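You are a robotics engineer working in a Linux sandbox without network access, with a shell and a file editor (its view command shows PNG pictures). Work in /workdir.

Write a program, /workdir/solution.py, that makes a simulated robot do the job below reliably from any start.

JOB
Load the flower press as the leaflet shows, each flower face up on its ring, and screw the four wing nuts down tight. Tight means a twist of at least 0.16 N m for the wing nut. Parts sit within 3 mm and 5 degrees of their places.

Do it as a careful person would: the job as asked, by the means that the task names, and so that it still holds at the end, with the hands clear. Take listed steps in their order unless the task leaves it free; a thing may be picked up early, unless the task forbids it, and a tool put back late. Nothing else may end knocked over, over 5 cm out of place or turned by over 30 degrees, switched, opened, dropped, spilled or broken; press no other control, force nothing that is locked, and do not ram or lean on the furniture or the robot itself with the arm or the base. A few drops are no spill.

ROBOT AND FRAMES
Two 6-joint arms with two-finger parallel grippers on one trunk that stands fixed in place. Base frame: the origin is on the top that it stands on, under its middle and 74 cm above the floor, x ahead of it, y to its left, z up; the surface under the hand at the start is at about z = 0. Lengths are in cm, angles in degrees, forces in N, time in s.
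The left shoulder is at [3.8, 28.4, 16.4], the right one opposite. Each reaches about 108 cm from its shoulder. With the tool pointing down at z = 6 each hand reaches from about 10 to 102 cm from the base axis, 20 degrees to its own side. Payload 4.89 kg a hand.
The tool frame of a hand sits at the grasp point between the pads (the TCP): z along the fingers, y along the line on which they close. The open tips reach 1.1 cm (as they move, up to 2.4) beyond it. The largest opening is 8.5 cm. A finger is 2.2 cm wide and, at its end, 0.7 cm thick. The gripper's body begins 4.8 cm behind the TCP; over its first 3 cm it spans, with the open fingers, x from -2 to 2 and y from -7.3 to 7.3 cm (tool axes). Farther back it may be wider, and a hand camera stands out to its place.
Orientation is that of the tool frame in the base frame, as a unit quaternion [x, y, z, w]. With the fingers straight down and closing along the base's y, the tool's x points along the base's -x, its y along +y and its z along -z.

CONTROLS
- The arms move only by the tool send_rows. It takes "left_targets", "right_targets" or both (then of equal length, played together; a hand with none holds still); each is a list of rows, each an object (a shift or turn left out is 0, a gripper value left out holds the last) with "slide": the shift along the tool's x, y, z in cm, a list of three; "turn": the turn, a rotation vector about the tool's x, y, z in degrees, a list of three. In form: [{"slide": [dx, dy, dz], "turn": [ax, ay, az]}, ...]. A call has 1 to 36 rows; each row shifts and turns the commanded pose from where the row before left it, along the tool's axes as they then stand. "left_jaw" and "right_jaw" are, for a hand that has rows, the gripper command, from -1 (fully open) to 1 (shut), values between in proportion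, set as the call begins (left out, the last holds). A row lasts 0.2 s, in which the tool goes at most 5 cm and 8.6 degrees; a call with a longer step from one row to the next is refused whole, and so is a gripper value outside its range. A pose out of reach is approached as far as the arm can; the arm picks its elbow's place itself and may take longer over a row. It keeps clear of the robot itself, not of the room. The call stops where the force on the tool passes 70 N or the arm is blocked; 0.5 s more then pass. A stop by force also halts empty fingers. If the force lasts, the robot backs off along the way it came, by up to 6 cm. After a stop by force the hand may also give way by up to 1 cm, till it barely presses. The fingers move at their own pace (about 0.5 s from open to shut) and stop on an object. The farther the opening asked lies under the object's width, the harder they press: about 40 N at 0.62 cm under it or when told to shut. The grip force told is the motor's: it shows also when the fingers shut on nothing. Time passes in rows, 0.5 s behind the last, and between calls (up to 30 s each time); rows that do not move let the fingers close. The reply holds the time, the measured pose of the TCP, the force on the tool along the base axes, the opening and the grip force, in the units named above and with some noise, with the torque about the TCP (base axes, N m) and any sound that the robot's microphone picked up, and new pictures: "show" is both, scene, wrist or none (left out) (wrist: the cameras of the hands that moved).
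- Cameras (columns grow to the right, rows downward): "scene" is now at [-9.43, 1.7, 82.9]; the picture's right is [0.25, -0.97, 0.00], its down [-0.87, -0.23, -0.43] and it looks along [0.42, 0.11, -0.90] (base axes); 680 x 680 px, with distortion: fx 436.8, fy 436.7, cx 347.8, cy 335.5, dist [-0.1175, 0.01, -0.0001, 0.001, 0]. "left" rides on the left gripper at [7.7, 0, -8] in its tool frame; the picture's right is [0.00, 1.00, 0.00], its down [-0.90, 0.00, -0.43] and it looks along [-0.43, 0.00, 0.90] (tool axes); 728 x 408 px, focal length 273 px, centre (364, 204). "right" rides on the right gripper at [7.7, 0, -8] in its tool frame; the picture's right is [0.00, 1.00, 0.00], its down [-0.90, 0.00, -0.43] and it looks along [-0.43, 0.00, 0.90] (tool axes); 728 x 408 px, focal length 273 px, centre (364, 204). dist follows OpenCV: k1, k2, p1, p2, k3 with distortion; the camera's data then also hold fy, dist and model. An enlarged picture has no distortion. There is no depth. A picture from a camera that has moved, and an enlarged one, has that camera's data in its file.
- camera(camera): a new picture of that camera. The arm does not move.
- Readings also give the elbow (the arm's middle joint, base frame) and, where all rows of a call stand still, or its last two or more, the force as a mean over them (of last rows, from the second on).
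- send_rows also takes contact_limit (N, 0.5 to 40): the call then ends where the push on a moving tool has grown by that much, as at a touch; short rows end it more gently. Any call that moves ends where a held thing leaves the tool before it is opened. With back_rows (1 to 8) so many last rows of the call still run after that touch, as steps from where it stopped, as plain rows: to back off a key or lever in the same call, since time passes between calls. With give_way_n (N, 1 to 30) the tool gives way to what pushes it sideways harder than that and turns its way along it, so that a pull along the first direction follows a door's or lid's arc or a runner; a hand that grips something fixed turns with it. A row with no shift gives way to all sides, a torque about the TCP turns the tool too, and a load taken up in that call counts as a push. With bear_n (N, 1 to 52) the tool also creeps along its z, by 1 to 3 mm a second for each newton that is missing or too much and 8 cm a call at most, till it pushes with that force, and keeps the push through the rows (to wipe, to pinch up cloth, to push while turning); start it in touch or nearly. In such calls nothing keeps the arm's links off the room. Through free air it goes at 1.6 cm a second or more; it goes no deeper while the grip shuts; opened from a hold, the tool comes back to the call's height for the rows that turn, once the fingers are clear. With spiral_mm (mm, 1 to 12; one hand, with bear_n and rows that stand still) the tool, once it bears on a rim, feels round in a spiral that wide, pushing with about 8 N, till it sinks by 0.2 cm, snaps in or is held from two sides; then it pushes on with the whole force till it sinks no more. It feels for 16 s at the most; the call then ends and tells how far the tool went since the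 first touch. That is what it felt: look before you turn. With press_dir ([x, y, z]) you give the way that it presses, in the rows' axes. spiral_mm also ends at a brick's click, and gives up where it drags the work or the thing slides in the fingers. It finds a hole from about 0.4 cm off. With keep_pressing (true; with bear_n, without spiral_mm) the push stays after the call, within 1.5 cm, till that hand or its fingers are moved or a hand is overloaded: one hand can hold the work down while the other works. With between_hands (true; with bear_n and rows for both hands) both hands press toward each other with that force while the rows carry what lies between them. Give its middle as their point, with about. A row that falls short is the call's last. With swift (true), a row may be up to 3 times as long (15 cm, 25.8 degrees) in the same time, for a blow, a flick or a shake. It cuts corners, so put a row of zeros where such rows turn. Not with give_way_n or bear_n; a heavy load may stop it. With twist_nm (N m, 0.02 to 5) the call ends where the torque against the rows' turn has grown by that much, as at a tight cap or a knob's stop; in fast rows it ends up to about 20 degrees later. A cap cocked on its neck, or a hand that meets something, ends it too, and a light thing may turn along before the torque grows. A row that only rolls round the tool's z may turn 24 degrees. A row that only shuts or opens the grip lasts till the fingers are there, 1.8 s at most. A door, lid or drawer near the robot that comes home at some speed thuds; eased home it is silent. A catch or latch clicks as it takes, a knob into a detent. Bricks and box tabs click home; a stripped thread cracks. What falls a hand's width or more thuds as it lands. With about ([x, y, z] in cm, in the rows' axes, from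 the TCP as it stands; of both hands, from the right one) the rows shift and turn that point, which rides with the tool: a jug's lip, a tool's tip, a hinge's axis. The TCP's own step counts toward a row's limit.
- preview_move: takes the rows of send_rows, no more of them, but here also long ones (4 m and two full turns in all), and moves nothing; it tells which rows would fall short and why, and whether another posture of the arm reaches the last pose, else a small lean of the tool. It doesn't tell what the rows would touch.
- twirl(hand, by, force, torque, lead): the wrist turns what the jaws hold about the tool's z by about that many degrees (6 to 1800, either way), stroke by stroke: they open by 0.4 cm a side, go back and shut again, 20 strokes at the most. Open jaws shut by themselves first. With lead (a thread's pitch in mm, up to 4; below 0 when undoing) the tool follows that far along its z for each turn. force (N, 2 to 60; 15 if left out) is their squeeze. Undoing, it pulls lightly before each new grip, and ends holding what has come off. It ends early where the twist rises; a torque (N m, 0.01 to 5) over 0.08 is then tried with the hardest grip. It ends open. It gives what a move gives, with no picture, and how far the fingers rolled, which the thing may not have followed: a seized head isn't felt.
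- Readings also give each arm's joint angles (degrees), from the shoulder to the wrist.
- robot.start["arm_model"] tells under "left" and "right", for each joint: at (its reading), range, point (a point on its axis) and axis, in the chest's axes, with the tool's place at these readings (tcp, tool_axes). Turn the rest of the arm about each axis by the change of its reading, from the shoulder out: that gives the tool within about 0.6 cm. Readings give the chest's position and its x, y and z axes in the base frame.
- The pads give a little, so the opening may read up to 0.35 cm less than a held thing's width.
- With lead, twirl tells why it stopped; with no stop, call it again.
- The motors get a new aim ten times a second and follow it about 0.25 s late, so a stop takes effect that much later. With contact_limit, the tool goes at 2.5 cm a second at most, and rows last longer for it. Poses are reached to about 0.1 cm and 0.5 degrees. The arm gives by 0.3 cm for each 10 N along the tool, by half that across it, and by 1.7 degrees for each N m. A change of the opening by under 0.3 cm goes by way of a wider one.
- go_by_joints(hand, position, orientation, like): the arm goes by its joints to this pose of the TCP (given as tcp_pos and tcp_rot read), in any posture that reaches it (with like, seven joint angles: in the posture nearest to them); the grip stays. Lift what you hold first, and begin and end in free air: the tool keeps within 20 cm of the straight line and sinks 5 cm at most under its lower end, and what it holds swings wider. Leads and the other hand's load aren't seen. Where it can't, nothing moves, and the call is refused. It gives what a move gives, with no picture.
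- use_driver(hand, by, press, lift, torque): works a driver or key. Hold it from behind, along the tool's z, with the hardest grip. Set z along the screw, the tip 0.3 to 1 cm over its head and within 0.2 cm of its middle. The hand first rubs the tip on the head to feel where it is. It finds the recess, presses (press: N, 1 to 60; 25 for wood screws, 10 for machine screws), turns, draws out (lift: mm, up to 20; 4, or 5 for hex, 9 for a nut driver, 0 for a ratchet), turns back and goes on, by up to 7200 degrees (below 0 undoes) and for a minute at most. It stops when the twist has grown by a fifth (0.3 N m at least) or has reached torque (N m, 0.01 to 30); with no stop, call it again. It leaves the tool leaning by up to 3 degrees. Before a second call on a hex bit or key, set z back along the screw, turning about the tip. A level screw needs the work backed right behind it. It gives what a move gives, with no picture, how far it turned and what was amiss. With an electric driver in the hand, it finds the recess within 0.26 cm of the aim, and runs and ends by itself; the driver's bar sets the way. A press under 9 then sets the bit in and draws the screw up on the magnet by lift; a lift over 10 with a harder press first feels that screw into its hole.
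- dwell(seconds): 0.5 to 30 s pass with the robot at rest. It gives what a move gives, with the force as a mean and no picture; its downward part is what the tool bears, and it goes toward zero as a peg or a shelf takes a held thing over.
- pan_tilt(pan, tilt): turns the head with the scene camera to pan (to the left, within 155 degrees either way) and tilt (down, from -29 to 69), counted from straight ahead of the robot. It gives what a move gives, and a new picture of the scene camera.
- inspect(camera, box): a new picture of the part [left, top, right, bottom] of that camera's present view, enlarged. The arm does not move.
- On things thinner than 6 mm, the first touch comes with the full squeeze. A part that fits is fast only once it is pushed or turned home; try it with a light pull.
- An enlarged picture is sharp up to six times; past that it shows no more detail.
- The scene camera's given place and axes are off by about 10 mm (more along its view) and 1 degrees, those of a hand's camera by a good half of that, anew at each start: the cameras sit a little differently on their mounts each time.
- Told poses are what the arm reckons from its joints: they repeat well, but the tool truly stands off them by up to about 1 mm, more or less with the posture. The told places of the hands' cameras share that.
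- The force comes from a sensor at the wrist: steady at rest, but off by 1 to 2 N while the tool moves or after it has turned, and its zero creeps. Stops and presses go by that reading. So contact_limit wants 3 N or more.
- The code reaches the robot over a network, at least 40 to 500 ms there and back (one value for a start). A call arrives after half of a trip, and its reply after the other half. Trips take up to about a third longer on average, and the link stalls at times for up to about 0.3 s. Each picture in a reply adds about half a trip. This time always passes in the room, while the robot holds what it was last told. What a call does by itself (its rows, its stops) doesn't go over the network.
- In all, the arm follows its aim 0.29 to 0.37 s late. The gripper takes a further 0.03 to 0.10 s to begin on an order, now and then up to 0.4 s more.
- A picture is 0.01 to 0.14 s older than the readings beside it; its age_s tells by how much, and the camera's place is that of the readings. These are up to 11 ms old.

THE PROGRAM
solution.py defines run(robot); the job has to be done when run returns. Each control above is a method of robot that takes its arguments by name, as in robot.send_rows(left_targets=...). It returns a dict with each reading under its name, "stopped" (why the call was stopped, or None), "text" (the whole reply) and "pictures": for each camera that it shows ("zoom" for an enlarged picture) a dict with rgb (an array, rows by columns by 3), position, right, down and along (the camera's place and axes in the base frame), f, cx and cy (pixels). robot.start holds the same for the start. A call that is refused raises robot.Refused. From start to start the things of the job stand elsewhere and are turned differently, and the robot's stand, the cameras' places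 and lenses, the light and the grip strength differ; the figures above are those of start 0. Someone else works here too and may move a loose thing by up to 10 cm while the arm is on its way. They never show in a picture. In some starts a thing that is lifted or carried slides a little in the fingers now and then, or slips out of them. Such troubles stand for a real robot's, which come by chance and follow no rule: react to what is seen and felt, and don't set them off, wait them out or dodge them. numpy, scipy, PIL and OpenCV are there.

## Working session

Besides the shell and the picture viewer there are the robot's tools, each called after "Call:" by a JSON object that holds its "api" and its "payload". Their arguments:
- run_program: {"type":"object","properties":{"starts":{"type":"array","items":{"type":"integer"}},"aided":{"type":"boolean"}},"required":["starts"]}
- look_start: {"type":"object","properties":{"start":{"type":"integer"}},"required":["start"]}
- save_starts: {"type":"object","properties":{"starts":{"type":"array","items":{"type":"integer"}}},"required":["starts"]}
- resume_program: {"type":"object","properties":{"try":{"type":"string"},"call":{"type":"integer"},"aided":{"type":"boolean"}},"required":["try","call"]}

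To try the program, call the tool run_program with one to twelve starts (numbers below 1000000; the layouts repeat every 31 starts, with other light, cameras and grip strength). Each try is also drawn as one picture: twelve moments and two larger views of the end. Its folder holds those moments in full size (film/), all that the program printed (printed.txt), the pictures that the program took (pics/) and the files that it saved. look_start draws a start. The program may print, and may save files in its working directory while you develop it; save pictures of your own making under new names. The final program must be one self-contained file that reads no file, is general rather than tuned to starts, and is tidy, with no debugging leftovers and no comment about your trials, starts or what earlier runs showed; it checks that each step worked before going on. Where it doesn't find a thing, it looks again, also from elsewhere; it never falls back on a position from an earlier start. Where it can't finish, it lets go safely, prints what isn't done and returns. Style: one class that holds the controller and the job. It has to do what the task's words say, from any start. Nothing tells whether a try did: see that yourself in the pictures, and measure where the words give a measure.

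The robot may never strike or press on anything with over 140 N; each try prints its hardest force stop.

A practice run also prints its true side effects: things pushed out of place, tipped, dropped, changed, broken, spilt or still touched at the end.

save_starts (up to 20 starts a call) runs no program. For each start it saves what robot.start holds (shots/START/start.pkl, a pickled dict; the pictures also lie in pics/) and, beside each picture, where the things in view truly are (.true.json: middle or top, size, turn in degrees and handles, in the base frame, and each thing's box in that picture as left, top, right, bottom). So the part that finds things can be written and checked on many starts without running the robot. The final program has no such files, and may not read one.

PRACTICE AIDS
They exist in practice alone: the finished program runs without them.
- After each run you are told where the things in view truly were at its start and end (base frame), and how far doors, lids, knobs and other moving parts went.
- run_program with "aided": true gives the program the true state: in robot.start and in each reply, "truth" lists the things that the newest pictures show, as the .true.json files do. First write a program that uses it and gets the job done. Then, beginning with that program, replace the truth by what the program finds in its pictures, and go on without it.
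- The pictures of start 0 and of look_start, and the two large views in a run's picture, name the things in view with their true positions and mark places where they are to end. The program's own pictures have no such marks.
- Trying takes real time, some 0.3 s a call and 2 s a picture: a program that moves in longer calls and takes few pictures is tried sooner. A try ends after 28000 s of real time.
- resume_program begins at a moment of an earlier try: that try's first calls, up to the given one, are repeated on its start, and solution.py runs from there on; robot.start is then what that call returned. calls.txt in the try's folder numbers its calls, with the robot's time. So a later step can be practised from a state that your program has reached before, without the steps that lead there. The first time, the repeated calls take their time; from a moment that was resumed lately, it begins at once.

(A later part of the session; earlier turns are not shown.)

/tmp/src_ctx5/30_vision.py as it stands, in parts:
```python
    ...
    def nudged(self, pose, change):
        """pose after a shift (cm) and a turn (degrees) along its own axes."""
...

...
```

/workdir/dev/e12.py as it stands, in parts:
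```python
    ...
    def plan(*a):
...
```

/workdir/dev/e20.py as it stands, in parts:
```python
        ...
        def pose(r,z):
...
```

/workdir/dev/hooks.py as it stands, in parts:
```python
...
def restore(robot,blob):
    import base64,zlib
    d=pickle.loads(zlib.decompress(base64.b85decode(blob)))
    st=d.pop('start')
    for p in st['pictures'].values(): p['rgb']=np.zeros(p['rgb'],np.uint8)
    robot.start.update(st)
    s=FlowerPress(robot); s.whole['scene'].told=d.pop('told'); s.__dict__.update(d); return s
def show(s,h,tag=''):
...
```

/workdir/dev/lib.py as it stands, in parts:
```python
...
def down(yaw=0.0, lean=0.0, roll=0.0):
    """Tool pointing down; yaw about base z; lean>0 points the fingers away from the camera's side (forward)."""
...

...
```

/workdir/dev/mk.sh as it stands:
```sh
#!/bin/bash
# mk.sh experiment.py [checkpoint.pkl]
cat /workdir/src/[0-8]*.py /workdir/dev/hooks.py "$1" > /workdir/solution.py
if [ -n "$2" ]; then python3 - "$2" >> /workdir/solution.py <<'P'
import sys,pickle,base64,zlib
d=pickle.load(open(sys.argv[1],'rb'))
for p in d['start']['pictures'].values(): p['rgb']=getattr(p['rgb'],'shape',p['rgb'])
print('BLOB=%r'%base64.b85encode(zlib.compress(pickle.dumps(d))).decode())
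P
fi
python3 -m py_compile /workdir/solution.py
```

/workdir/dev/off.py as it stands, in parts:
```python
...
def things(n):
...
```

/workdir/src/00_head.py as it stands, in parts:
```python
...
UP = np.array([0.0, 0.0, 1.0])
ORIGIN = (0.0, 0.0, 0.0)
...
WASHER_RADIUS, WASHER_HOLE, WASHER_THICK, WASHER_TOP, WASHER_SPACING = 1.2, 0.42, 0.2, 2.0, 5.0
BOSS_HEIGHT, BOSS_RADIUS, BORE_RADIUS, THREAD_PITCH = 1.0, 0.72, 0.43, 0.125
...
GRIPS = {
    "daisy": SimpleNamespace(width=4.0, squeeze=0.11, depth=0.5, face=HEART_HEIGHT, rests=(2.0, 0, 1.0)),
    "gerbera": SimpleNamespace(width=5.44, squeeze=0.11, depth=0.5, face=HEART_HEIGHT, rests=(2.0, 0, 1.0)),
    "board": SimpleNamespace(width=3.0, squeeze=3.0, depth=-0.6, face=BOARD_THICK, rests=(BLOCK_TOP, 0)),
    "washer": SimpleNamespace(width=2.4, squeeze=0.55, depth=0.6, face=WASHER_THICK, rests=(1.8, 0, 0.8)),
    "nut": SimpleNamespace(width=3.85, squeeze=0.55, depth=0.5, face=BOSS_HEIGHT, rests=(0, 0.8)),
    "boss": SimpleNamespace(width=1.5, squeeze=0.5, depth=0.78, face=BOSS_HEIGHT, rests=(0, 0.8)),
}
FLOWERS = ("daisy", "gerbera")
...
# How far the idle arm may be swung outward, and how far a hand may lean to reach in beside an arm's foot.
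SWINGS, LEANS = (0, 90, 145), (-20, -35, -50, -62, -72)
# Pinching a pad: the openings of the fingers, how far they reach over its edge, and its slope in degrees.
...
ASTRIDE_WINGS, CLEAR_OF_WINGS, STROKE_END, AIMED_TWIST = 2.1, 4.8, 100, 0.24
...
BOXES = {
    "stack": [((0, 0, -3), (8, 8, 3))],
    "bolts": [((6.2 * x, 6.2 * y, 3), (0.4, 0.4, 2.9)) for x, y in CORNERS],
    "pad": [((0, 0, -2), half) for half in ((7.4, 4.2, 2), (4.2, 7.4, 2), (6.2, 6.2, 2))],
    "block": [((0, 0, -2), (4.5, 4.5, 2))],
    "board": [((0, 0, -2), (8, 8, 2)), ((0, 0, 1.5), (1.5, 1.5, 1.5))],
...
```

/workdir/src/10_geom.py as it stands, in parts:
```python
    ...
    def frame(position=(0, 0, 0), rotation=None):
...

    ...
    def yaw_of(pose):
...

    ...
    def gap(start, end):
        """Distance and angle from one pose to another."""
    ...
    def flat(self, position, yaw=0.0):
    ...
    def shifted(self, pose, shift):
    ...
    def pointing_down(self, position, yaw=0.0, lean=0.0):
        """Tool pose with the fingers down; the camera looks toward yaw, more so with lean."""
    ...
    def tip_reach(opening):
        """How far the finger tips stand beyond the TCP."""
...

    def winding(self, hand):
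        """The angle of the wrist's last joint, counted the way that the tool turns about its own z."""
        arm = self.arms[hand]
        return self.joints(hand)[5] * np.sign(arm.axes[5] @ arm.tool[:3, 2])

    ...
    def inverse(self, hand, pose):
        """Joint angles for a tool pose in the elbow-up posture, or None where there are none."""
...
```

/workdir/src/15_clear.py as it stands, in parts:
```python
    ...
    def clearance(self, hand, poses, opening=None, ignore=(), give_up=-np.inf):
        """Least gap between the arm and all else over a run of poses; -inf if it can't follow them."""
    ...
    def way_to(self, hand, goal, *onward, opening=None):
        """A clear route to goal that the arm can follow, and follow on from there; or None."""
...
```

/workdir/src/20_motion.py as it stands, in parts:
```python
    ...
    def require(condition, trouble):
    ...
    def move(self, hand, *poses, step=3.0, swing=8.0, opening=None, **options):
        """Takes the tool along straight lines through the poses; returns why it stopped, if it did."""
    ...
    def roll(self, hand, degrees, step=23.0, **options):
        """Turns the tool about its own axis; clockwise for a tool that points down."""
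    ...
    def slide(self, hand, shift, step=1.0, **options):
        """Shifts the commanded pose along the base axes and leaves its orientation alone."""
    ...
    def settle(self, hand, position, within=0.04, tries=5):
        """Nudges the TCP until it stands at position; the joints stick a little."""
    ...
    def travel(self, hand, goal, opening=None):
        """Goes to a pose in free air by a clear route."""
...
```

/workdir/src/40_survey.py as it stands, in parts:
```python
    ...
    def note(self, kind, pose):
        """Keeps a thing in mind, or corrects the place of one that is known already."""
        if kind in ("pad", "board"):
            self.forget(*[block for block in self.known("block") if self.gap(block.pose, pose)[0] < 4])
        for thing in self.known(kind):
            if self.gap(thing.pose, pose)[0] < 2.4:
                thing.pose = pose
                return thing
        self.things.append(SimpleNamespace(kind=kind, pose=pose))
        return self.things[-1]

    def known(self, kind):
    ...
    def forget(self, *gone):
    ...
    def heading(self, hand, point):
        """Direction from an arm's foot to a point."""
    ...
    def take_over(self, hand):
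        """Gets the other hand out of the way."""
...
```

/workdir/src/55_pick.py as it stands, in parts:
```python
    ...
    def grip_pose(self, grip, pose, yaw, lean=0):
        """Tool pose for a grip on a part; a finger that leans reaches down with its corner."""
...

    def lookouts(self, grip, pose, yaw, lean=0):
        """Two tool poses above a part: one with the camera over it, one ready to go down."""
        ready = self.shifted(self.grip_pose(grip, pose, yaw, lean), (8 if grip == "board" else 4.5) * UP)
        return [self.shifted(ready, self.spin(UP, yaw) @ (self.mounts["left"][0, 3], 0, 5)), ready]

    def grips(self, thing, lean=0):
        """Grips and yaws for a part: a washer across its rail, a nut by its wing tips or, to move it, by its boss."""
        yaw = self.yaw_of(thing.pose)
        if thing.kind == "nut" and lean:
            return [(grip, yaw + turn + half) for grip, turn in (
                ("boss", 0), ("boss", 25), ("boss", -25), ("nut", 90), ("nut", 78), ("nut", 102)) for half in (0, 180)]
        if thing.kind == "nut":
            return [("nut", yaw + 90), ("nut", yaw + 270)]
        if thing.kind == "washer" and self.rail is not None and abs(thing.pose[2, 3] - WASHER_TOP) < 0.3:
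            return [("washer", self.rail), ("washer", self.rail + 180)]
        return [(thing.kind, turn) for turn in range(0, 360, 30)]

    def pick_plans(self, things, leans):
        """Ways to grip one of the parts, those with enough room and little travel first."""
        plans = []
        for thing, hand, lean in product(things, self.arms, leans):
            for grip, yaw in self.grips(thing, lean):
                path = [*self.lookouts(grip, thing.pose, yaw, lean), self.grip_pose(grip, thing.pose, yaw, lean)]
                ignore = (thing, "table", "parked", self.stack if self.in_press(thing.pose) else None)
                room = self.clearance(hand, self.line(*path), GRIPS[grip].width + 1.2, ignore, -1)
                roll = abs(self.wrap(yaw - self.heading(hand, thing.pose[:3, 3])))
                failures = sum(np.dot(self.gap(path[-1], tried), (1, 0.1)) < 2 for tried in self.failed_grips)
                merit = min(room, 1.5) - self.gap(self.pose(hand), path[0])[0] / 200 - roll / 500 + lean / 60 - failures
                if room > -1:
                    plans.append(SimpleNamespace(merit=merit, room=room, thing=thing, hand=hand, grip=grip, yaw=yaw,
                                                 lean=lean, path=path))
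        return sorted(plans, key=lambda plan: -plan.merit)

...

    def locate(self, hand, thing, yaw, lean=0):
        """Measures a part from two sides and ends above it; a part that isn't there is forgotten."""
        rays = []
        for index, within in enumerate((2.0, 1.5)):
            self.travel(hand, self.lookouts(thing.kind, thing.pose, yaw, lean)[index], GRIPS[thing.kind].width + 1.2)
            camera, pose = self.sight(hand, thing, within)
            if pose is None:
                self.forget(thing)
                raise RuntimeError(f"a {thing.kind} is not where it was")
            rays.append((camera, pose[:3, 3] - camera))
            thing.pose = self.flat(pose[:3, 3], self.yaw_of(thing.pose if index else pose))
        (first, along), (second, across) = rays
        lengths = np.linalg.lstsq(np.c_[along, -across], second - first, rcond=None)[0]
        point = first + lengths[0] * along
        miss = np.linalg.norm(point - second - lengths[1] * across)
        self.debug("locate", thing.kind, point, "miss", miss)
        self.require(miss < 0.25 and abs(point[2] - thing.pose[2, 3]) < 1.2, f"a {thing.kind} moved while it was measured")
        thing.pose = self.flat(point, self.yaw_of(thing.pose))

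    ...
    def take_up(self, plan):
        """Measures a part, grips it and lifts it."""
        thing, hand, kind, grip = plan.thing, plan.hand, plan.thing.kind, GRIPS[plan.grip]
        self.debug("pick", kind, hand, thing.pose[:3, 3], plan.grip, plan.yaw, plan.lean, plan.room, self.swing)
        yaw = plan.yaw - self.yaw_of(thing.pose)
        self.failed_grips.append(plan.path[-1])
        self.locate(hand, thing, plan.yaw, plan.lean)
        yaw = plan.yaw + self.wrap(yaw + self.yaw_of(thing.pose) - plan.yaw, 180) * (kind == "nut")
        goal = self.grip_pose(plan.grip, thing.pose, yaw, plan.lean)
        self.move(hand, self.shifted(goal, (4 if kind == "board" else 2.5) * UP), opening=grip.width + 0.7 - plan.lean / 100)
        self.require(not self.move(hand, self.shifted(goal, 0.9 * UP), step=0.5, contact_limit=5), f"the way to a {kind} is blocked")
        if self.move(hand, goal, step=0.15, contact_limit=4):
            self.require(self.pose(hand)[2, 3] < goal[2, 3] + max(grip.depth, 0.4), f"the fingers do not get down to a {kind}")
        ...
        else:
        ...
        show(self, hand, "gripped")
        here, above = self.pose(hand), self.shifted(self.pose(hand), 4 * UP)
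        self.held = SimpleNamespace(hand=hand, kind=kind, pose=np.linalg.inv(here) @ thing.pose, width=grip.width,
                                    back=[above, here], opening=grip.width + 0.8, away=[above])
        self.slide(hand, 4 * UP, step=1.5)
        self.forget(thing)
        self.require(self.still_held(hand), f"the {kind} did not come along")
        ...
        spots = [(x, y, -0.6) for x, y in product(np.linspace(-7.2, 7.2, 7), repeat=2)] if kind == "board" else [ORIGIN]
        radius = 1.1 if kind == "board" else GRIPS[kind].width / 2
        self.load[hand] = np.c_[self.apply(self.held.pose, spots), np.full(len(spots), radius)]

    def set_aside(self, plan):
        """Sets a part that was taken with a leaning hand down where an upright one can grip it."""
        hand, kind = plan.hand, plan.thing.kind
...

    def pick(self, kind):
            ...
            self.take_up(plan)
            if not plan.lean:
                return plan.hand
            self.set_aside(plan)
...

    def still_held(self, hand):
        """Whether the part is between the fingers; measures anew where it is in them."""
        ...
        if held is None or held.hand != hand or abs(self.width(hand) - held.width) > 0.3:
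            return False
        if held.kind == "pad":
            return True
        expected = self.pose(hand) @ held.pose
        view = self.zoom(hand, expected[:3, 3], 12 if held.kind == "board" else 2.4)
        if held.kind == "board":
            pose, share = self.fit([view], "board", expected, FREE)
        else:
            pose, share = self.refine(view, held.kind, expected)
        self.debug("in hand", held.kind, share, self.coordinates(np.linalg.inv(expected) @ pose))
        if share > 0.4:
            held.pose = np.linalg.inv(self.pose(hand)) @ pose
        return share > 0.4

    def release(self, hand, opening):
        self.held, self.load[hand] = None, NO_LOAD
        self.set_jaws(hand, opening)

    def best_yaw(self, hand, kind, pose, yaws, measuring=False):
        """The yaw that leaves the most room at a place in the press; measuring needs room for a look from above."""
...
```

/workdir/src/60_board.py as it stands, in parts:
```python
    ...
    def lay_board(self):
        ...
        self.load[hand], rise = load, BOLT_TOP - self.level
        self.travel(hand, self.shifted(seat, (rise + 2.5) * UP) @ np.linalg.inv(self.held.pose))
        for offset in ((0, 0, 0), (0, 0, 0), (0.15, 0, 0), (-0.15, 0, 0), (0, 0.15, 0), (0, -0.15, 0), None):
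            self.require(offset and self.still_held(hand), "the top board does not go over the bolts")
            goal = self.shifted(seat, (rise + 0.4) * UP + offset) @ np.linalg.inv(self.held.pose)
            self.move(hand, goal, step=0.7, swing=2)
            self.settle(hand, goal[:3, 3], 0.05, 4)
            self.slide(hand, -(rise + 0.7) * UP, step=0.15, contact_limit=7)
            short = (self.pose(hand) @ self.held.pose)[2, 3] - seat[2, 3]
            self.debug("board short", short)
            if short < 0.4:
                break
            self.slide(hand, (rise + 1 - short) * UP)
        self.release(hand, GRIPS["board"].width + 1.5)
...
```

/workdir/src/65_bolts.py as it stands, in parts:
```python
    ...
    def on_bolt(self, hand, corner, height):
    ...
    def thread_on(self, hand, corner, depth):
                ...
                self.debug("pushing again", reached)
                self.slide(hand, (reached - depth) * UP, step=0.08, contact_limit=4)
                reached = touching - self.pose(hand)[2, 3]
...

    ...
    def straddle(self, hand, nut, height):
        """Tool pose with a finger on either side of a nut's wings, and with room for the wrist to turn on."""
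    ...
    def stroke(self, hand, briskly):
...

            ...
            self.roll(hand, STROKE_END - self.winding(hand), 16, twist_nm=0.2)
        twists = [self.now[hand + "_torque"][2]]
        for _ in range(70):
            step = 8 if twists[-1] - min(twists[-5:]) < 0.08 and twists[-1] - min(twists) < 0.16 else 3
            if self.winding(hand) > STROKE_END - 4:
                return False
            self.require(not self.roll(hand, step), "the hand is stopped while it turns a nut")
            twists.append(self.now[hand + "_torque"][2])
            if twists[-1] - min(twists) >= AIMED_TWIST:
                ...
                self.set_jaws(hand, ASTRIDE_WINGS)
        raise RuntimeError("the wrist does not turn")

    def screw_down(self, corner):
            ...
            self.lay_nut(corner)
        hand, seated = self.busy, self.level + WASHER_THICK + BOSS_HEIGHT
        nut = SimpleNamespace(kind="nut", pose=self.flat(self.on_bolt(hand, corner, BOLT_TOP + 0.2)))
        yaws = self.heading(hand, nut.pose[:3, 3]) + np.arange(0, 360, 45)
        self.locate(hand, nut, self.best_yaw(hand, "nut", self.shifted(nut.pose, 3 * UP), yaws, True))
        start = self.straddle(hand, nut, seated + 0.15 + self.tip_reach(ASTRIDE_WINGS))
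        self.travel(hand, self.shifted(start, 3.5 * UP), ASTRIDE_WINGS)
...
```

```bash
cd /workdir && grep -l "slipped out" runs/*/printed.txt | tr '\n' ' '; cp -r src dev/src_052; python3 - <<'E'
import re
def sub(f,a,b,n=1):
    s=open(f).read(); assert s.count(a)>=1,(f,a); assert n!=1 or s.count(a)==1,(f,a,s.count(a)); open(f,'w').write(s.replace(a,b))
H,P,B,O,S='src/00_head.py','src/55_pick.py','src/65_bolts.py','src/60_board.py','src/40_survey.py'
sub(H,'''    "nut": SimpleNamespace(width=3.85, squeeze=0.55, depth=0.5, face=BOSS_HEIGHT, rests=(0, 0.8)),
    "boss": SimpleNamespace(width=1.5, squeeze=0.5, depth=0.78, face=BOSS_HEIGHT, rests=(0, 0.8)),
''','''    "nut": SimpleNamespace(width=1.5, squeeze=0.8, depth=0.78, face=BOSS_HEIGHT, rests=(0, 0.8)),
    "wings": SimpleNamespace(width=3.85, squeeze=0.7, depth=0.5, face=BOSS_HEIGHT, rests=(0, 0.8)),
''')
sub(H,"LEANS = (0, 90, 145), (-20,","LEANS = (0, 90, 145), (0, -20,")
sub(P,'''    def lookouts(self, grip, pose, yaw, lean=0):
        """Two tool poses above a part: one with the camera over it, one ready to go down."""
        ready = self.shifted(self.grip_pose(grip, pose, yaw, lean), (8 if grip == "board" else 4.5) * UP)
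''','''    def way_up(self, yaw, lean):
        """The direction from which a hand comes down on a part."""
        return -self.pointing_down(ORIGIN, yaw, 0.7 * lean)[:3, 2]

    def lookouts(self, grip, pose, yaw, lean=0):
        """Two tool poses above a part: one with the camera over it, one ready to go down."""
        ready = self.shifted(self.grip_pose(grip, pose, yaw, lean), (8 if grip == "board" else 4.5) * self.way_up(yaw, lean))
''')
sub(P,'''    def grips(self, thing, lean=0):
        """Grips and yaws for a part: a washer across its rail, a nut by its wing tips or, to move it, by its boss."""
        yaw = self.yaw_of(thing.pose)
        if thing.kind == "nut" and lean:
            return [(grip, yaw + turn + half) for grip, turn in (
                ("boss", 0), ("boss", 25), ("boss", -25), ("nut", 90), ("nut", 78), ("nut", 102)) for half in (0, 180)]
        if thing.kind == "nut":
            return [("nut", yaw + 90), ("nut", yaw + 270)]
''','''    def grips(self, thing, awkward):
        """Grips and yaws for a part: a washer across its rail, a nut by its boss or, just to move it, by its wing tips."""
        yaw = self.yaw_of(thing.pose)
        if thing.kind == "nut":
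            turns = [("nut", 0)] + [("nut", 22), ("nut", -22), ("wings", 90), ("wings", 78), ("wings", 102)] * awkward
            return [(grip, yaw + turn + half) for grip, turn in turns for half in (0, 180)]
''')
sub(P,"for grip, yaw in self.grips(thing, lean):","for grip, yaw in self.grips(thing, leans == LEANS):")
sub(P,'''+ lean / 60 - failures
''','''+ lean / 60
                merit -= failures + (grip != thing.kind) / 2
''')
sub(P,'''    def locate(self, hand, thing, yaw, lean=0):
''','''    def locate(self, hand, thing, grip, yaw, lean=0):
''')
sub(P,"self.travel(hand, self.lookouts(thing.kind, thing.pose, yaw, lean)[index], GRIPS[thing.kind].width + 1.2)","self.travel(hand, self.lookouts(grip, thing.pose, yaw, lean)[index], GRIPS[grip].width + 1.2)")
sub(P,'''            thing.pose = self.flat(pose[:3, 3], self.yaw_of(thing.pose if index else pose))
''','''            thing.pose, thing.measured = self.flat(pose[:3, 3], self.yaw_of(thing.pose if index else pose)), True
''')
sub(P,"self.locate(hand, thing, plan.yaw, plan.lean)","self.locate(hand, thing, plan.grip, plan.yaw, plan.lean)")
sub(P,'''        goal = self.grip_pose(plan.grip, thing.pose, yaw, plan.lean)
        self.move(hand, self.shifted(goal, (4 if kind == "board" else 2.5) * UP), opening=grip.width + 0.7 - plan.lean / 100)
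        self.require(not self.move(hand, self.shifted(goal, 0.9 * UP), step=0.5, contact_limit=5), f"the way to a {kind} is blocked")
''','''        goal, up = self.grip_pose(plan.grip, thing.pose, yaw, plan.lean), self.way_up(yaw, plan.lean)
        self.move(hand, self.shifted(goal, (4 if kind == "board" else 3) * up), opening=grip.width + 0.7 - plan.lean / 100)
        self.require(not self.move(hand, self.shifted(goal, 0.9 * up), step=0.5, contact_limit=5), f"the way to a {kind} is blocked")
''')
sub(P,"here, above = self.pose(hand), self.shifted(self.pose(hand), 4 * UP)","here, above = self.pose(hand), self.shifted(self.pose(hand), 4 * up)")
sub(P,'''        self.slide(hand, 4 * UP, step=1.5)
        self.forget(thing)''','''        self.slide(hand, 4 * up, step=1.5)
        self.forget(thing)''')
sub(P,"radius = 1.1 if kind == \"board\" else GRIPS[kind].width / 2","radius = BOXES[kind][0][1][0] if len(spots) == 1 else 1.1")
sub(P,'''"""Sets a part that was taken with a leaning hand down where an upright one can grip it."""''','''"""Sets a part that was taken in an awkward grip down where there is room for a good one."""''')
sub(P,'''            if not plan.lean:
                return plan.hand''','''            if not plan.lean and plan.grip == kind:
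                return plan.hand''')
sub(S,'''            if self.gap(thing.pose, pose)[0] < 2.4:
                thing.pose = pose
                return thing
        self.things.append(SimpleNamespace(kind=kind, pose=pose))''','''            distance = self.gap(thing.pose, pose)[0]
            if distance < 2.4:
                if distance > 1.2 or not thing.measured:
                    thing.pose, thing.measured = pose, False
                return thing
        self.things.append(SimpleNamespace(kind=kind, pose=pose, measured=False))''')
# board
sub(O,'''        self.travel(hand, self.shifted(seat, (rise + 2.5) * UP) @ np.linalg.inv(self.held.pose))
        for offset in ((0, 0, 0), (0, 0, 0), (0.15, 0, 0), (-0.15, 0, 0), (0, 0.15, 0), (0, -0.15, 0), None):
            self.require(offset and self.still_held(hand), "the top board does not go over the bolts")
            goal = self.shifted(seat, (rise + 0.4) * UP + offset) @ np.linalg.inv(self.held.pose)
            self.move(hand, goal, step=0.7, swing=2)
            self.settle(hand, goal[:3, 3], 0.05, 4)
            self.slide(hand, -(rise + 0.7) * UP, step=0.15, contact_limit=7)
            short = (self.pose(hand) @ self.held.pose)[2, 3] - seat[2, 3]
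            self.debug("board short", short)
            if short < 0.4:
                break
''','''        hiding_base = self.shifted(seat, (rise + 2) * UP) @ np.linalg.inv(self.held.pose) @ self.frame((2, 0, 0))
        for offset in ((0, 0, 0), (0, 0, 0), (0.15, 0, 0), (-0.15, 0, 0), (0, 0.15, 0), (0, -0.15, 0), None):
            self.travel(hand, hiding_base)
            self.require(offset and self.still_held(hand), "the top board does not go over the bolts")
            goal = self.shifted(seat, (rise + 0.4) * UP + offset) @ np.linalg.inv(self.held.pose)
            self.move(hand, self.shifted(goal, UP), goal, step=0.7, swing=2)
            self.settle(hand, goal[:3, 3], 0.05, 4)
            short = rise + 0.4
            for push in (7, 12):
                if short > 0.4:
                    self.slide(hand, -(short + 0.3) * UP, step=0.15, contact_limit=push)
                    short = (self.pose(hand) @ self.held.pose)[2, 3] - seat[2, 3]
                    self.debug("board short", short)
            if short <= 0.4:
                break
''')
# bolts
sub(B,'''                self.slide(hand, (reached - depth) * UP, step=0.08, contact_limit=4)''','''                self.slide(hand, (reached - depth) * UP, step=0.08, contact_limit=5)''')
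sub(B,'''        twists = [self.now[hand + "_torque"][2]]
        for _ in range(70):
            step = 8 if twists[-1] - min(twists[-5:]) < 0.08 and twists[-1] - min(twists) < 0.16 else 3
            if self.winding(hand) > STROKE_END - 4:
                return False
            self.require(not self.roll(hand, step), "the hand is stopped while it turns a nut")
''','''        twists = [self.now[hand + "_torque"][2]]
        while (winding := self.winding(hand)) < STROKE_END - 4:
            step = 8 if twists[-1] - min(twists[-5:]) < 0.08 and twists[-1] - min(twists) < 0.16 else 3
            stopped = self.roll(hand, step)
            self.require(not stopped and self.winding(hand) > winding + 0.3, "the hand is stopped while it turns a nut")
''')
sub(B,'''        raise RuntimeError("the wrist does not turn")
''','''        return False

    def hand_for_nut(self, place):
        """A hand whose wrist has room to turn both ways over a place; gets the other one out of its way."""
        for self.swing, hand in product(SWINGS, sorted(self.arms, key=lambda hand: hand != self.busy)):
            middle = self.pointing_down(place, self.heading(hand, place))
            joints = self.inverse(hand, middle)
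            if joints is None:
                continue
            turns = np.linspace(-STROKE_END - 30, STROKE_END + 10, 9) - self.winding(hand, joints)
            poses = [self.nudged(middle, (0, 0, 0, 0, 0, turn)) for turn in turns]
            if self.clearance(hand, poses, CLEAR_OF_WINGS, (self.stack, self.bolts, "parked", *self.known("fitted nut"))) > 0:
                self.take_over(hand)
                if self.way_to(hand, self.shifted(poses[0], 4 * UP), *poses):
                    return hand
        raise RuntimeError("no hand has room to turn a nut")
''')
sub(B,'''        hand, seated = self.busy, self.level + WASHER_THICK + BOSS_HEIGHT
''','''        seated = self.level + WASHER_THICK + BOSS_HEIGHT
        height = seated + 0.15 + self.tip_reach(ASTRIDE_WINGS)
        hand = self.hand_for_nut(self.on_bolt(self.busy, corner, height))
''')
sub(B,'''self.locate(hand, nut, self.best_yaw(''','''self.locate(hand, nut, "nut", self.best_yaw(''')
sub(B,"start = self.straddle(hand, nut, seated + 0.15 + self.tip_reach(ASTRIDE_WINGS))","start = self.straddle(hand, nut, height)")
sub('src/10_geom.py','''    def winding(self, hand):''','''    def winding(self, hand, joints=None):''')
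sub('src/10_geom.py','''        return self.joints(hand)[5] * np.sign''','''        return (self.joints(hand) if joints is None else joints)[5] * np.sign''')
E
cat src/50_pads.py
```

```text
runs/041_start2/printed.txt     # ---------------------------------------------------------------- pads

    def pinch_pose(self, side, flip, lift, tilt, depth, opening, pivot):
        """Tool pose whose lower finger carries the edge of a pad.

        side is the pad's frame when it lies flat: origin under its middle, x away from the hand. The
        pad is raised by the angle lift about a line pivot beyond its middle, the fingers slope by
        tilt and reach depth past the edge. flip picks the side of the hand that the camera is on.
        """
        edge = np.array([pivot, 0, 0]) + self.spin((0, 1, 0), lift) @ (-PAD_HALF - pivot, 0, 0)
        along, _, across = self.spin((0, 1, 0), tilt).T
        position = edge + across * opening / 2 - along * (self.tip_reach(opening) - depth)
        return side @ self.frame(position, np.array([np.cross(flip * across, along), flip * across, along]).T)

    def scoop_path(self, pad, turn, flip):
        """Tool poses that bring a finger under a pad's overhanging edge and raise that edge."""
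        side = self.flat((*pad[:2, 3], BLOCK_TOP), self.yaw_of(pad) + turn)
        under = self.pinch_pose(side, flip, -1.5, 45, 2.0, SCOOP_OPENING, BLOCK_HALF)
        outside = self.shifted(under, -2.7 * side[:3, 0])
        raised = [self.pinch_pose(side, flip, lift, tilt, depth, SCOOP_OPENING, BLOCK_HALF)
                  for lift, tilt, depth in ((2, 43, 2.2), (8, 40, 2.5), (16, 35, 2.9))]
        pinched = self.pinch_pose(side, flip, PAD_SLOPE, PAD_SLOPE, 3.3, PAD_THICK, BLOCK_HALF)
        return [self.shifted(outside, 5 * UP), outside, under, *raised, pinched, self.shifted(pinched, 4 * UP - side[:3, 0])]

    def lowering_path(self, side, flip, depth):
        """Tool poses that let the raised edge of a pad down and slide the finger out from under it."""
        return [self.pinch_pose(side @ self.frame((-back, 0, 0)), flip, lift, tilt, min(depth, most), LOWER_OPENING, PAD_HALF)
                for lift, tilt, most, back in ((25, 34, 2, 0.25), (19, 38, 1.8, 0.25), (14, 41, 1.6, 0.25), (10, 43, 1.4, 0.3),
                                               (7, 45, 1.2, 0.35), (4.5, 45, 0.8, 0.35), (3, 45, 0.3, 0.35), (2.5, 45, -1, 0.35))]

    def pad_seat(self, hand, turn, height):
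        return self.press[hand] @ self.flat((0, 0, height - BASE_TOP), turn)

    def tilted_pad(self, seat):
        """Pose of a pad's upper face when its far edge stands on a seat and its near edge is raised."""
        return self.nudged(seat, (PAD_HALF, 0, 0, 0, PAD_SLOPE, 0)) @ self.frame((-PAD_HALF, 0, PAD_THICK))

    def pad_grip(self, flip):
        """The usual pose of a pinched pad in the tool's frame, and spheres that cover the pad."""
        grip = np.linalg.inv(self.pinch_pose(np.eye(4), flip, PAD_SLOPE, PAD_SLOPE, PAD_DEPTH, PAD_THICK, PAD_HALF))
        grip = grip @ self.tilted_pad(np.eye(4))
        spots = [(x, y, -PAD_THICK / 2) for x, y in product(np.linspace(-6.6, 6.6, 7), repeat=2) if abs(x) + abs(y) < 11.5]
        return grip, np.c_[self.apply(grip, spots), np.full(len(spots), 0.9)]

    def pad_hover(self, seat, grip):
        shift = (BOLT_TOP + 1.5 - seat[2, 3]) * UP - 0.7 * seat[:3, 0]
        return self.shifted(self.tilted_pad(seat), shift) @ np.linalg.inv(grip)

    def pad_plans(self, pads, height):
        """Choices of pad, hand and sides, those with the most room for taking and laying it first."""
        plans = []
        for hand, flip in product(self.arms, (1, -1)):
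            grip, load = self.pad_grip(flip)
            seats = []
            for turn in (0, 90, 180, 270):
                seat = self.pad_seat(hand, turn, height)
                hover = self.pad_hover(seat, grip)
                path = self.line(hover, *self.lowering_path(seat, flip, PAD_DEPTH))
                room = self.clearance(hand, path, LOWER_OPENING, (self.stack, "table", "parked"), -0.6)
                if room > -0.6:
                    seats.append((min(room, self.in_view(hand, hover, seat[:3, 3]) - 4), seat, hover))
            for pad, turn in product(pads, (0, 90, 180, 270)):
                path = self.scoop_path(pad.pose, turn, flip)
                steps = self.line(*path[:3], *path[-2:])
                if self.clearance(hand, steps, SCOOP_OPENING, (pad, "parked"), -0.6) > -0.6:
                    free = self.clearance(hand, steps, SCOOP_OPENING, (pad, "table", "parked"))
                    self.load[hand] = load
                    lifted = self.clearance(hand, path[-1:], PAD_THICK, (pad, "parked")) + 0.8
                    self.load[hand] = NO_LOAD
                    for room, seat, hover in seats if lifted > -0.6 else ():
                        change = np.abs(self.inverse(hand, hover) - self.inverse(hand, path[-1])).max()
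                        plans.append(SimpleNamespace(merit=min(room, free, lifted, 1.5) - change / 200, pad=pad, hand=hand,
                                                     flip=flip, turn=turn, seat=seat, hover=hover, path=path))
        return sorted(plans, key=lambda plan: -plan.merit)

    def plan_pad(self, pads, height):
        """A way to take a pad to the press that the arm can follow to its end."""
        for least, self.swing in product((-0.5, -np.inf), SWINGS):
            for plan in takewhile(lambda plan: plan.merit > least, self.pad_plans(pads, height)[:15]):
                hand = plan.hand
                self.take_over(hand)
                self.load[hand] = self.pad_grip(plan.flip)[1]
                carry = next(self.routes(hand, plan.path[-1], plan.hover, PAD_THICK, (plan.pad,)), None)
                self.load[hand] = NO_LOAD
                lowering = self.lowering_path(self.shifted(plan.seat, -0.3 * UP - 0.5 * plan.seat[:3, 0]), plan.flip, PAD_DEPTH)
                if carry and self.way_to(hand, *plan.path, *carry[1:], *lowering, opening=SCOOP_OPENING):
                    return plan
        raise RuntimeError("no hand has room to take a pad to the press")

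    def seen_by_head(self, hand, expected, free):
        """A pad's pose near the press as the head camera sees it, in the reckoning of a hand, or None."""
        to_head = self.press["scene"] @ np.linalg.inv(self.press[hand])
        expected = to_head @ expected
        view = self.zoom("scene", expected[:3, 3], 10)
        for pose in self.find_rings(self.chart(view, expected, 10, 0.12)):
            turn = self.wrap(self.yaw_of(np.linalg.inv(expected) @ pose), 90)
            pose, share = self.fit([view], "pad", self.frame(pose[:3, 3], expected[:3, :3] @ self.spin(UP, turn)), free)
            self.debug("head sees", share)
            if share > 0.5:
                return np.linalg.inv(to_head) @ pose
        return None

    def pinch_pad(self, plan):
        """Measures a pad on its block, slips a finger under its edge and lifts it."""
        hand, pad = plan.hand, plan.pad
        self.travel(hand, plan.path[0], SCOOP_OPENING)
        expected = self.flat((*pad.pose[:2, 3], BLOCK_TOP + PAD_THICK), self.yaw_of(pad.pose))
        pose, share = self.fit([self.zoom(hand, pad.pose[:3, 3], 8)], "pad", expected)
        self.debug("close", share, self.coordinates(pose))
        if share < 0.5:
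            self.forget(pad)
            raise RuntimeError("a pad is not where it was")
        pad.pose = pose
        path = self.scoop_path(pose, plan.turn, plan.flip)
        self.move(hand, *path[:2], contact_limit=10)
        self.require(not self.now["stopped"] and not self.move(hand, path[2], step=0.8, contact_limit=8),
                     "a finger does not get under the pad")
        self.move(hand, *path[3:-1], step=1.3, swing=4)
        grip, spheres = self.pad_grip(plan.flip)
        self.held = SimpleNamespace(hand=hand, kind="pad", pose=grip, width=PAD_THICK, back=path[:-3:-1],
                                    opening=SCOOP_OPENING, away=path[-3::-1])
        self.set_jaws(hand, 0)
        self.move(hand, path[-1], step=1.5)
        pad.kind, pad.pose = "block", self.shifted(pose, -PAD_THICK * UP)
        self.require(self.still_held(hand), "the pad did not come along")
        self.load[hand] = spheres

    def lower_pad(self, hand, seat):
        """Lets the far edge of the held pad down between the bolts; False if it catches on them."""
        rise = BOLT_TOP - seat[2, 3]
        for stages in ((rise, 0.7), (1.5, 0.55)), ((0.25, 0.3),):
            seen = self.seen_by_head(hand, self.pose(hand) @ self.held.pose, LEVEL)
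            self.require(seen is not None, "the head camera does not see the held pad")
            self.debug("grip change", self.coordinates(np.linalg.inv(self.pose(hand) @ self.held.pose) @ seen))
            self.held.pose = np.linalg.inv(self.pose(hand)) @ seen
            for height, back in stages:
                goal = self.shifted(self.tilted_pad(seat), height * UP - back * seat[:3, 0]) @ np.linalg.inv(self.held.pose)
                self.move(hand, goal, step=0.5, swing=3, contact_limit=5)
                show(self, hand, "down")
                if self.gap(self.pose(hand), goal)[0] > 0.5:
                    return False
        return True

    def lay_pad(self):
        top = self.stack.pose[2, 3]
        plan = self.plan_pad(self.stock("pad"), self.level)
        hand, seat = plan.hand, plan.seat
        self.debug("plan", plan.merit, hand, plan.pad.pose[:2, 3], plan.flip, plan.turn, self.yaw_of(seat))
        self.pinch_pad(plan)
        self.travel(hand, plan.hover)
        for tries_left in (2, 1, 0):
            if self.lower_pad(hand, seat):
                break
            self.slide(hand, (plan.hover[2, 3] - self.pose(hand)[2, 3]) * UP)
            self.require(tries_left, "the pad catches on the bolts")
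        tips = self.apply(np.linalg.inv(self.held.pose), (0, 0, self.tip_reach(PAD_THICK)))
        path = self.lowering_path(seat @ self.frame((0, tips[1], top - self.level)), plan.flip, PAD_HALF + tips[0] + 0.2)
        self.release(hand, LOWER_OPENING)
        self.move(hand, *path, step=0.6, swing=4)
        self.move(hand, self.shifted(path[-1], 7 * UP - 3 * seat[:3, 0]), step=2)
        place = self.pad_seat(hand, 0, top + PAD_THICK)
        seen = self.seen_by_head(hand, place, FREE)
        self.require(seen is not None, "the pad is not to be seen in the press")
        error = self.coordinates(np.linalg.inv(place) @ seen)
        self.debug("laid pad", error)
        self.require(np.abs(error[:3]).max() < 0.5 and np.abs(error[3:]).max() < 4, "the pad lies askew in the press")
        self.level = top + PAD_THICK
        self.stack.pose = self.shifted(self.stack.pose, PAD_THICK * UP)
```

```bash
cd /workdir && sed -i 's/s.__dict__.update(d); return s$/s.__dict__.update(d); [t.__dict__.setdefault("measured",False) for t in s.things]; return s/' dev/hooks.py && cat dev/res.py && ls runs/052_start1/ck_s6* && dev/mk.sh dev/res.py runs/052_start1/ck_s6_*.pkl
```

```text
def run(robot):
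    restore(robot,BLOB).work()
runs/052_start1/ck_s6_319.pkl
```

Call:
{"api": "resume_program", "payload": {"try": "runs/052_start1", "call": 319}}

```text
start 1: the program ran to its end; ended at 931 s after 419 calls; force stops 0; side effects: none; picture: runs/054_start1/film.png
truly, at the start (base frame, cm): blotter pad middle [21.0, 21.7, 2.9], turned -108.0 degrees; blotter pad middle [27.1, 46.5, 2.9], turned -72.0 degrees; blotter pad middle [49.8, 29.8, 2.9], turned -77.0 degrees; daisy head middle [45.7, 9.1, 2.3], turned -86.0 degrees; daisy head middle [46.2, 2.0, 2.3], turned -86.0 degrees; daisy head middle [46.6, -5.2, 2.3], turned -86.0 degrees; daisy head middle [47.1, -12.4, 2.3], turned -86.0 degrees; gerbera head middle [47.5, -20.4, 2.3], turned -86.0 degrees; press top board middle [17.8, -13.2, 4.6], turned -108.0 degrees; washer middle [32.1, -34.3, 1.9], turned -100.0 degrees; washer middle [37.0, -35.2, 1.9], turned -100.0 degrees; washer middle [41.9, -36.0, 1.9], turned -100.0 degrees; washer middle [46.8, -36.8, 1.9], turned -100.0 degrees; wing nut middle [34.1, -16.5, 1.0], turned -32.0 degrees; leaflet middle [62.2, -2.2, 13.3], turned -89.0 degrees; peg board middle [46.6, -5.6, 1.0], turned -86.0 degrees
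truly, at the end (base frame, cm): blotter pad middle [30.7, 3.0, 2.1], turned -90.0 degrees; blotter pad middle [30.4, 3.0, 4.5], turned 0.0 degrees; blotter pad middle [30.5, 2.9, 3.3], turned -90.0 degrees; press top board middle [30.6, 3.0, 7.0], turned 180.0 degrees; washer middle [24.2, -3.2, 6.2], turned -25.0 degrees; washer middle [36.8, 9.2, 6.2], turned -31.0 degrees; washer middle [36.7, -3.2, 6.2], turned -38.0 degrees; washer middle [24.3, 9.3, 6.2], turned -19.0 degrees; wing nut middle [24.3, -3.2, 8.1], turned 65.0 degrees; wing nut middle [15.2, -38.2, 1.0], turned 100.0 degrees; wing nut middle [36.7, 9.2, 8.1], turned -121.0 degrees; wing nut middle [36.7, -3.2, 8.1], turned 52.0 degrees; rest block middle [27.1, 46.5, 1.3], turned -72.0 degrees; parts board middle [39.3, -38.3, 0.9], turned -100.0 degrees; clay plant pot middle [63.0, 55.0, 7.0], turned -90.0 degrees; rest block middle [49.8, 29.8, 1.3], turned -77.0 degrees
Trying again: the nut did not come along
Trying again: the nut did not come along
Trying again: the way to a nut is blocked
Trying again: a nut is not where it was
Trying again: the way to a nut is blocked
Stopped: the nut did not come along. Not done: putting on the wing nuts, tightening wing nut 1, tightening wing nut 2, tightening wing nut 3, tightening wing nut 4.
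```

```bash
cd /workdir; grep -v -E "brass" runs/054_start1/log.txt | cut -c1-190 | awk '/board short/{print} /checkpoint s8/{f=1} f' | grep -v preview | head -90
```

```text
[442s #338] board short -0.058
[597s #469] checkpoint s8
[599s #474] pick nut right [ 34.15 -16.14   1.  ] nut 136.722 0 3.374 0
[602s #477] sight nut 0.927 [ 34.11 -16.48   1.  ] 147.966
[604s #480] sight nut 0.947 [ 34.12 -16.51   1.  ] 144.549
[604s #480] locate nut [ 34.11 -16.48   0.94] miss 0.011
[611s #484] gripped right [34.13, -16.47, 2.59] F [0.5, 0.0, 0.8] T [0.02, 0.07, -0.01] w 1.57 26.1 
[613s #486] in hand nut 0.871 [ 0.03  0.02  0.   -0.    0.   -0.  ]
[618s #490] tip 0.862 [-0.02 -0.02  0.  ]
[620s #492] in hand nut 0.832 [ 0.   -0.03  0.    0.    0.   -0.  ]
[628s #497] threaded nut 0.644
[633s #504] pick nut right [ 12.14 -30.14   1.  ] nut 84.663 -35 1.791 0
[640s #507] sight nut 0.868 [ 11.94 -30.75   1.  ] 89.588
[642s #510] sight nut 0.908 [ 11.94 -30.81   1.  ] 91.144
[642s #510] locate nut [ 11.94 -30.82   0.85] miss 0.006
[649s #514] gripped right [11.98, -30.0, 2.64] F [-0.2, 0.1, -0.3] T [-0.02, -0.02, 0.01] w 1.57 27.4 
[650s #516] in hand nut 0.925 [ 0.06 -0.07  0.    0.    0.   -0.  ]
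[653s #520] in hand nut 0.901 [ 0.01  0.02  0.   -0.   -0.   -0.  ]
[660s #525] pick nut right [ 17.76 -13.12   3.54] nut 71.761 0 0.367 0
[663s #528] sight nut 0.962 [ 17.73 -13.15   3.54] 73.705
[665s #531] sight nut 0.886 [ 17.73 -13.19   3.54] 73.392
[665s #531] locate nut [ 17.73 -13.15   3.48] miss 0.016
[672s #535] gripped right [17.74, -13.19, 5.1] F [-1.0, -0.5, 2.6] T [-0.04, -0.05, 0.0] w 1.57 28.2 
[673s #537] in hand nut 0.856 [-0.01  0.    0.    0.   -0.    0.  ]
[676s #541] tip 0.924 [ 0.   -0.02  0.  ]
[678s #543] in hand nut 0.851 [ 0.   -0.02  0.   -0.    0.    0.  ]
[687s #549] threaded nut 0.641
[692s #556] pick nut right [ 25.74 -43.3    1.  ] nut 308.567 -35 2.841 0
[700s #559] sight nut 0.886 [ 25.54 -43.78   1.  ] 126.214
[702s #562] sight nut 0.945 [ 25.53 -43.77   1.  ] 124.936
[702s #562] locate nut [ 25.53 -43.77   0.97] miss 0.004
[709s #566] gripped right [26.19, -44.16, 2.77] F [0.0, 0.2, 0.0] T [-0.02, -0.01, 0.0] w 1.47 24.8 
[710s #568] in hand nut 0.954 [ 0.02  0.05  0.    0.    0.   -0.  ]
[714s #572] in hand nut 0.951 [ 0.02 -0.02  0.   -0.    0.    0.  ]
[721s #577] pick nut right [ 17.79 -13.1    3.57] nut 139.74 0 0.391 0
[727s #580] sight nut 0.998 [ 17.78 -13.09   3.57] 141.185
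[730s #583] sight nut 0.944 [ 17.81 -13.17   3.57] 141.629
[730s #583] locate nut [ 17.78 -13.09   3.44] miss 0.041
[737s #587] gripped right [17.8, -13.12, 5.09] F [-1.1, 0.3, 1.4] T [-0.1, -0.08, 0.01] w 1.57 25.8 
[738s #589] in hand nut 0.9 [-0.01  0.07  0.   -0.    0.   -0.  ]
[743s #593] tip 0.841 [-0.03  0.    0.  ]
[745s #595] in hand nut 0.848 [-0.01 -0.06 -0.   -0.   -0.    0.  ]
[751s #599] threaded nut 0.637
[756s #608] pick nut right [ 15.47 -37.32   1.  ] wings 366.169 -62 1.042 0
[763s #611] sight nut 0.72 [ 15.2  -37.82   1.  ] 95.002
[766s #614] sight nut 0.632 [ 15.18 -37.82   1.  ] 96.1
[766s #614] sight nut 0.632 [ 15.18 -37.82   1.  ] 96.1
[766s #614] sight nut 0.393 [ 16.04 -37.74   1.8 ] 97.342
[766s #614] locate nut [ 15.16 -37.83   0.94] miss 0.01
[775s #620] gripped right [17.29, -37.12, 3.54] F [0.1, -0.4, -0.1] T [0.02, 0.01, -0.05] w 3.17 0.0 
[777s #621] SETBACK the nut did not come along
[789s #633] pick nut right [ 15.31 -37.83   1.  ] wings 377.766 -50 0.667 0
[795s #636] sight nut 0.621 [ 15.24 -37.92   1.  ] 94.827
[795s #636] sight nut 0.621 [ 15.24 -37.92   1.  ] 94.827
[795s #636] sight nut 0.421 [ 16.23 -37.6    1.8 ] 96.354
[797s #639] sight nut 0.719 [ 15.2  -37.91   1.  ] 96.163
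[797s #639] locate nut [ 15.17 -37.94   0.87] miss 0.02
[807s #645] gripped right [17.3, -37.26, 4.38] F [0.1, -0.1, -0.6] T [-0.01, 0.08, -0.01] w 3.17 0.1 
[809s #646] SETBACK the nut did not come along
[820s #658] pick nut right [ 15.28 -37.77   1.  ] wings 379.88 -72 1.481 0
[827s #661] sight nut 0.572 [ 15.25 -37.92   1.  ] 87.465
[827s #661] sight nut 0.572 [ 15.25 -37.92   1.  ] 87.465
[827s #661] sight nut 0.314 [ 16.73 -37.36   1.8 ] 91.744
[829s #664] sight nut 0.69 [ 15.18 -37.92   1.  ] 91.268
[829s #664] sight nut 0.69 [ 15.18 -37.92   1.  ] 91.268
[829s #664] sight nut 0.281 [ 16.25 -37.5    1.8 ] 95.625
[829s #664] locate nut [ 14.99 -38.01   0.69] miss 0.025
[833s #666] SETBACK the way to a nut is blocked
[853s #680] pick nut left [24.11 -5.37  1.  ] wings 248.585 -20 0.002 0
[859s #683] SETBACK a nut is not where it was
[874s #701] pick nut left [ 14.99 -38.01   0.69] wings 369.465 -72 0.634 0
[883s #704] sight nut 0.545 [ 15.08 -37.86   0.69] 95.439
[883s #704] sight nut 0.45 [ 15.36 -37.82   1.  ] 94.7
[883s #704] sight nut 0.222 [ 16.93 -37.59   1.8 ] 96.062
[885s #707] sight nut 0.583 [ 15.09 -37.84   0.69] 97.621
[885s #707] sight nut 0.505 [ 15.3  -37.82   1.  ] 95.26
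[885s #707] sight nut 0.285 [ 16.46 -37.6    1.8 ] 98.214
[885s #707] locate nut [ 15.12 -37.85   0.74] miss 0.013
[889s #709] SETBACK the way to a nut is blocked
[905s #720] pick nut right [ 15.12 -37.85   0.74] wings 377.439 -72 1.178 0
[909s #723] sight nut 0.743 [ 14.99 -38.     0.74] 93.035
[912s #726] sight nut 0.694 [ 15.03 -37.98   0.74] 94.52
[912s #726] sight nut 0.634 [ 15.19 -37.93   1.  ] 93.69
[912s #726] sight nut 0.331 [ 16.3  -37.57   1.8 ] 93.873
[912s #726] locate nut [ 15.14 -37.95   0.91] miss 0.006
[922s #732] gripped right [17.4, -37.3, 3.05] F [-0.5, 0.3, 0.1] T [-0.01, -0.02, 0.06] w 3.17 0.0 
```

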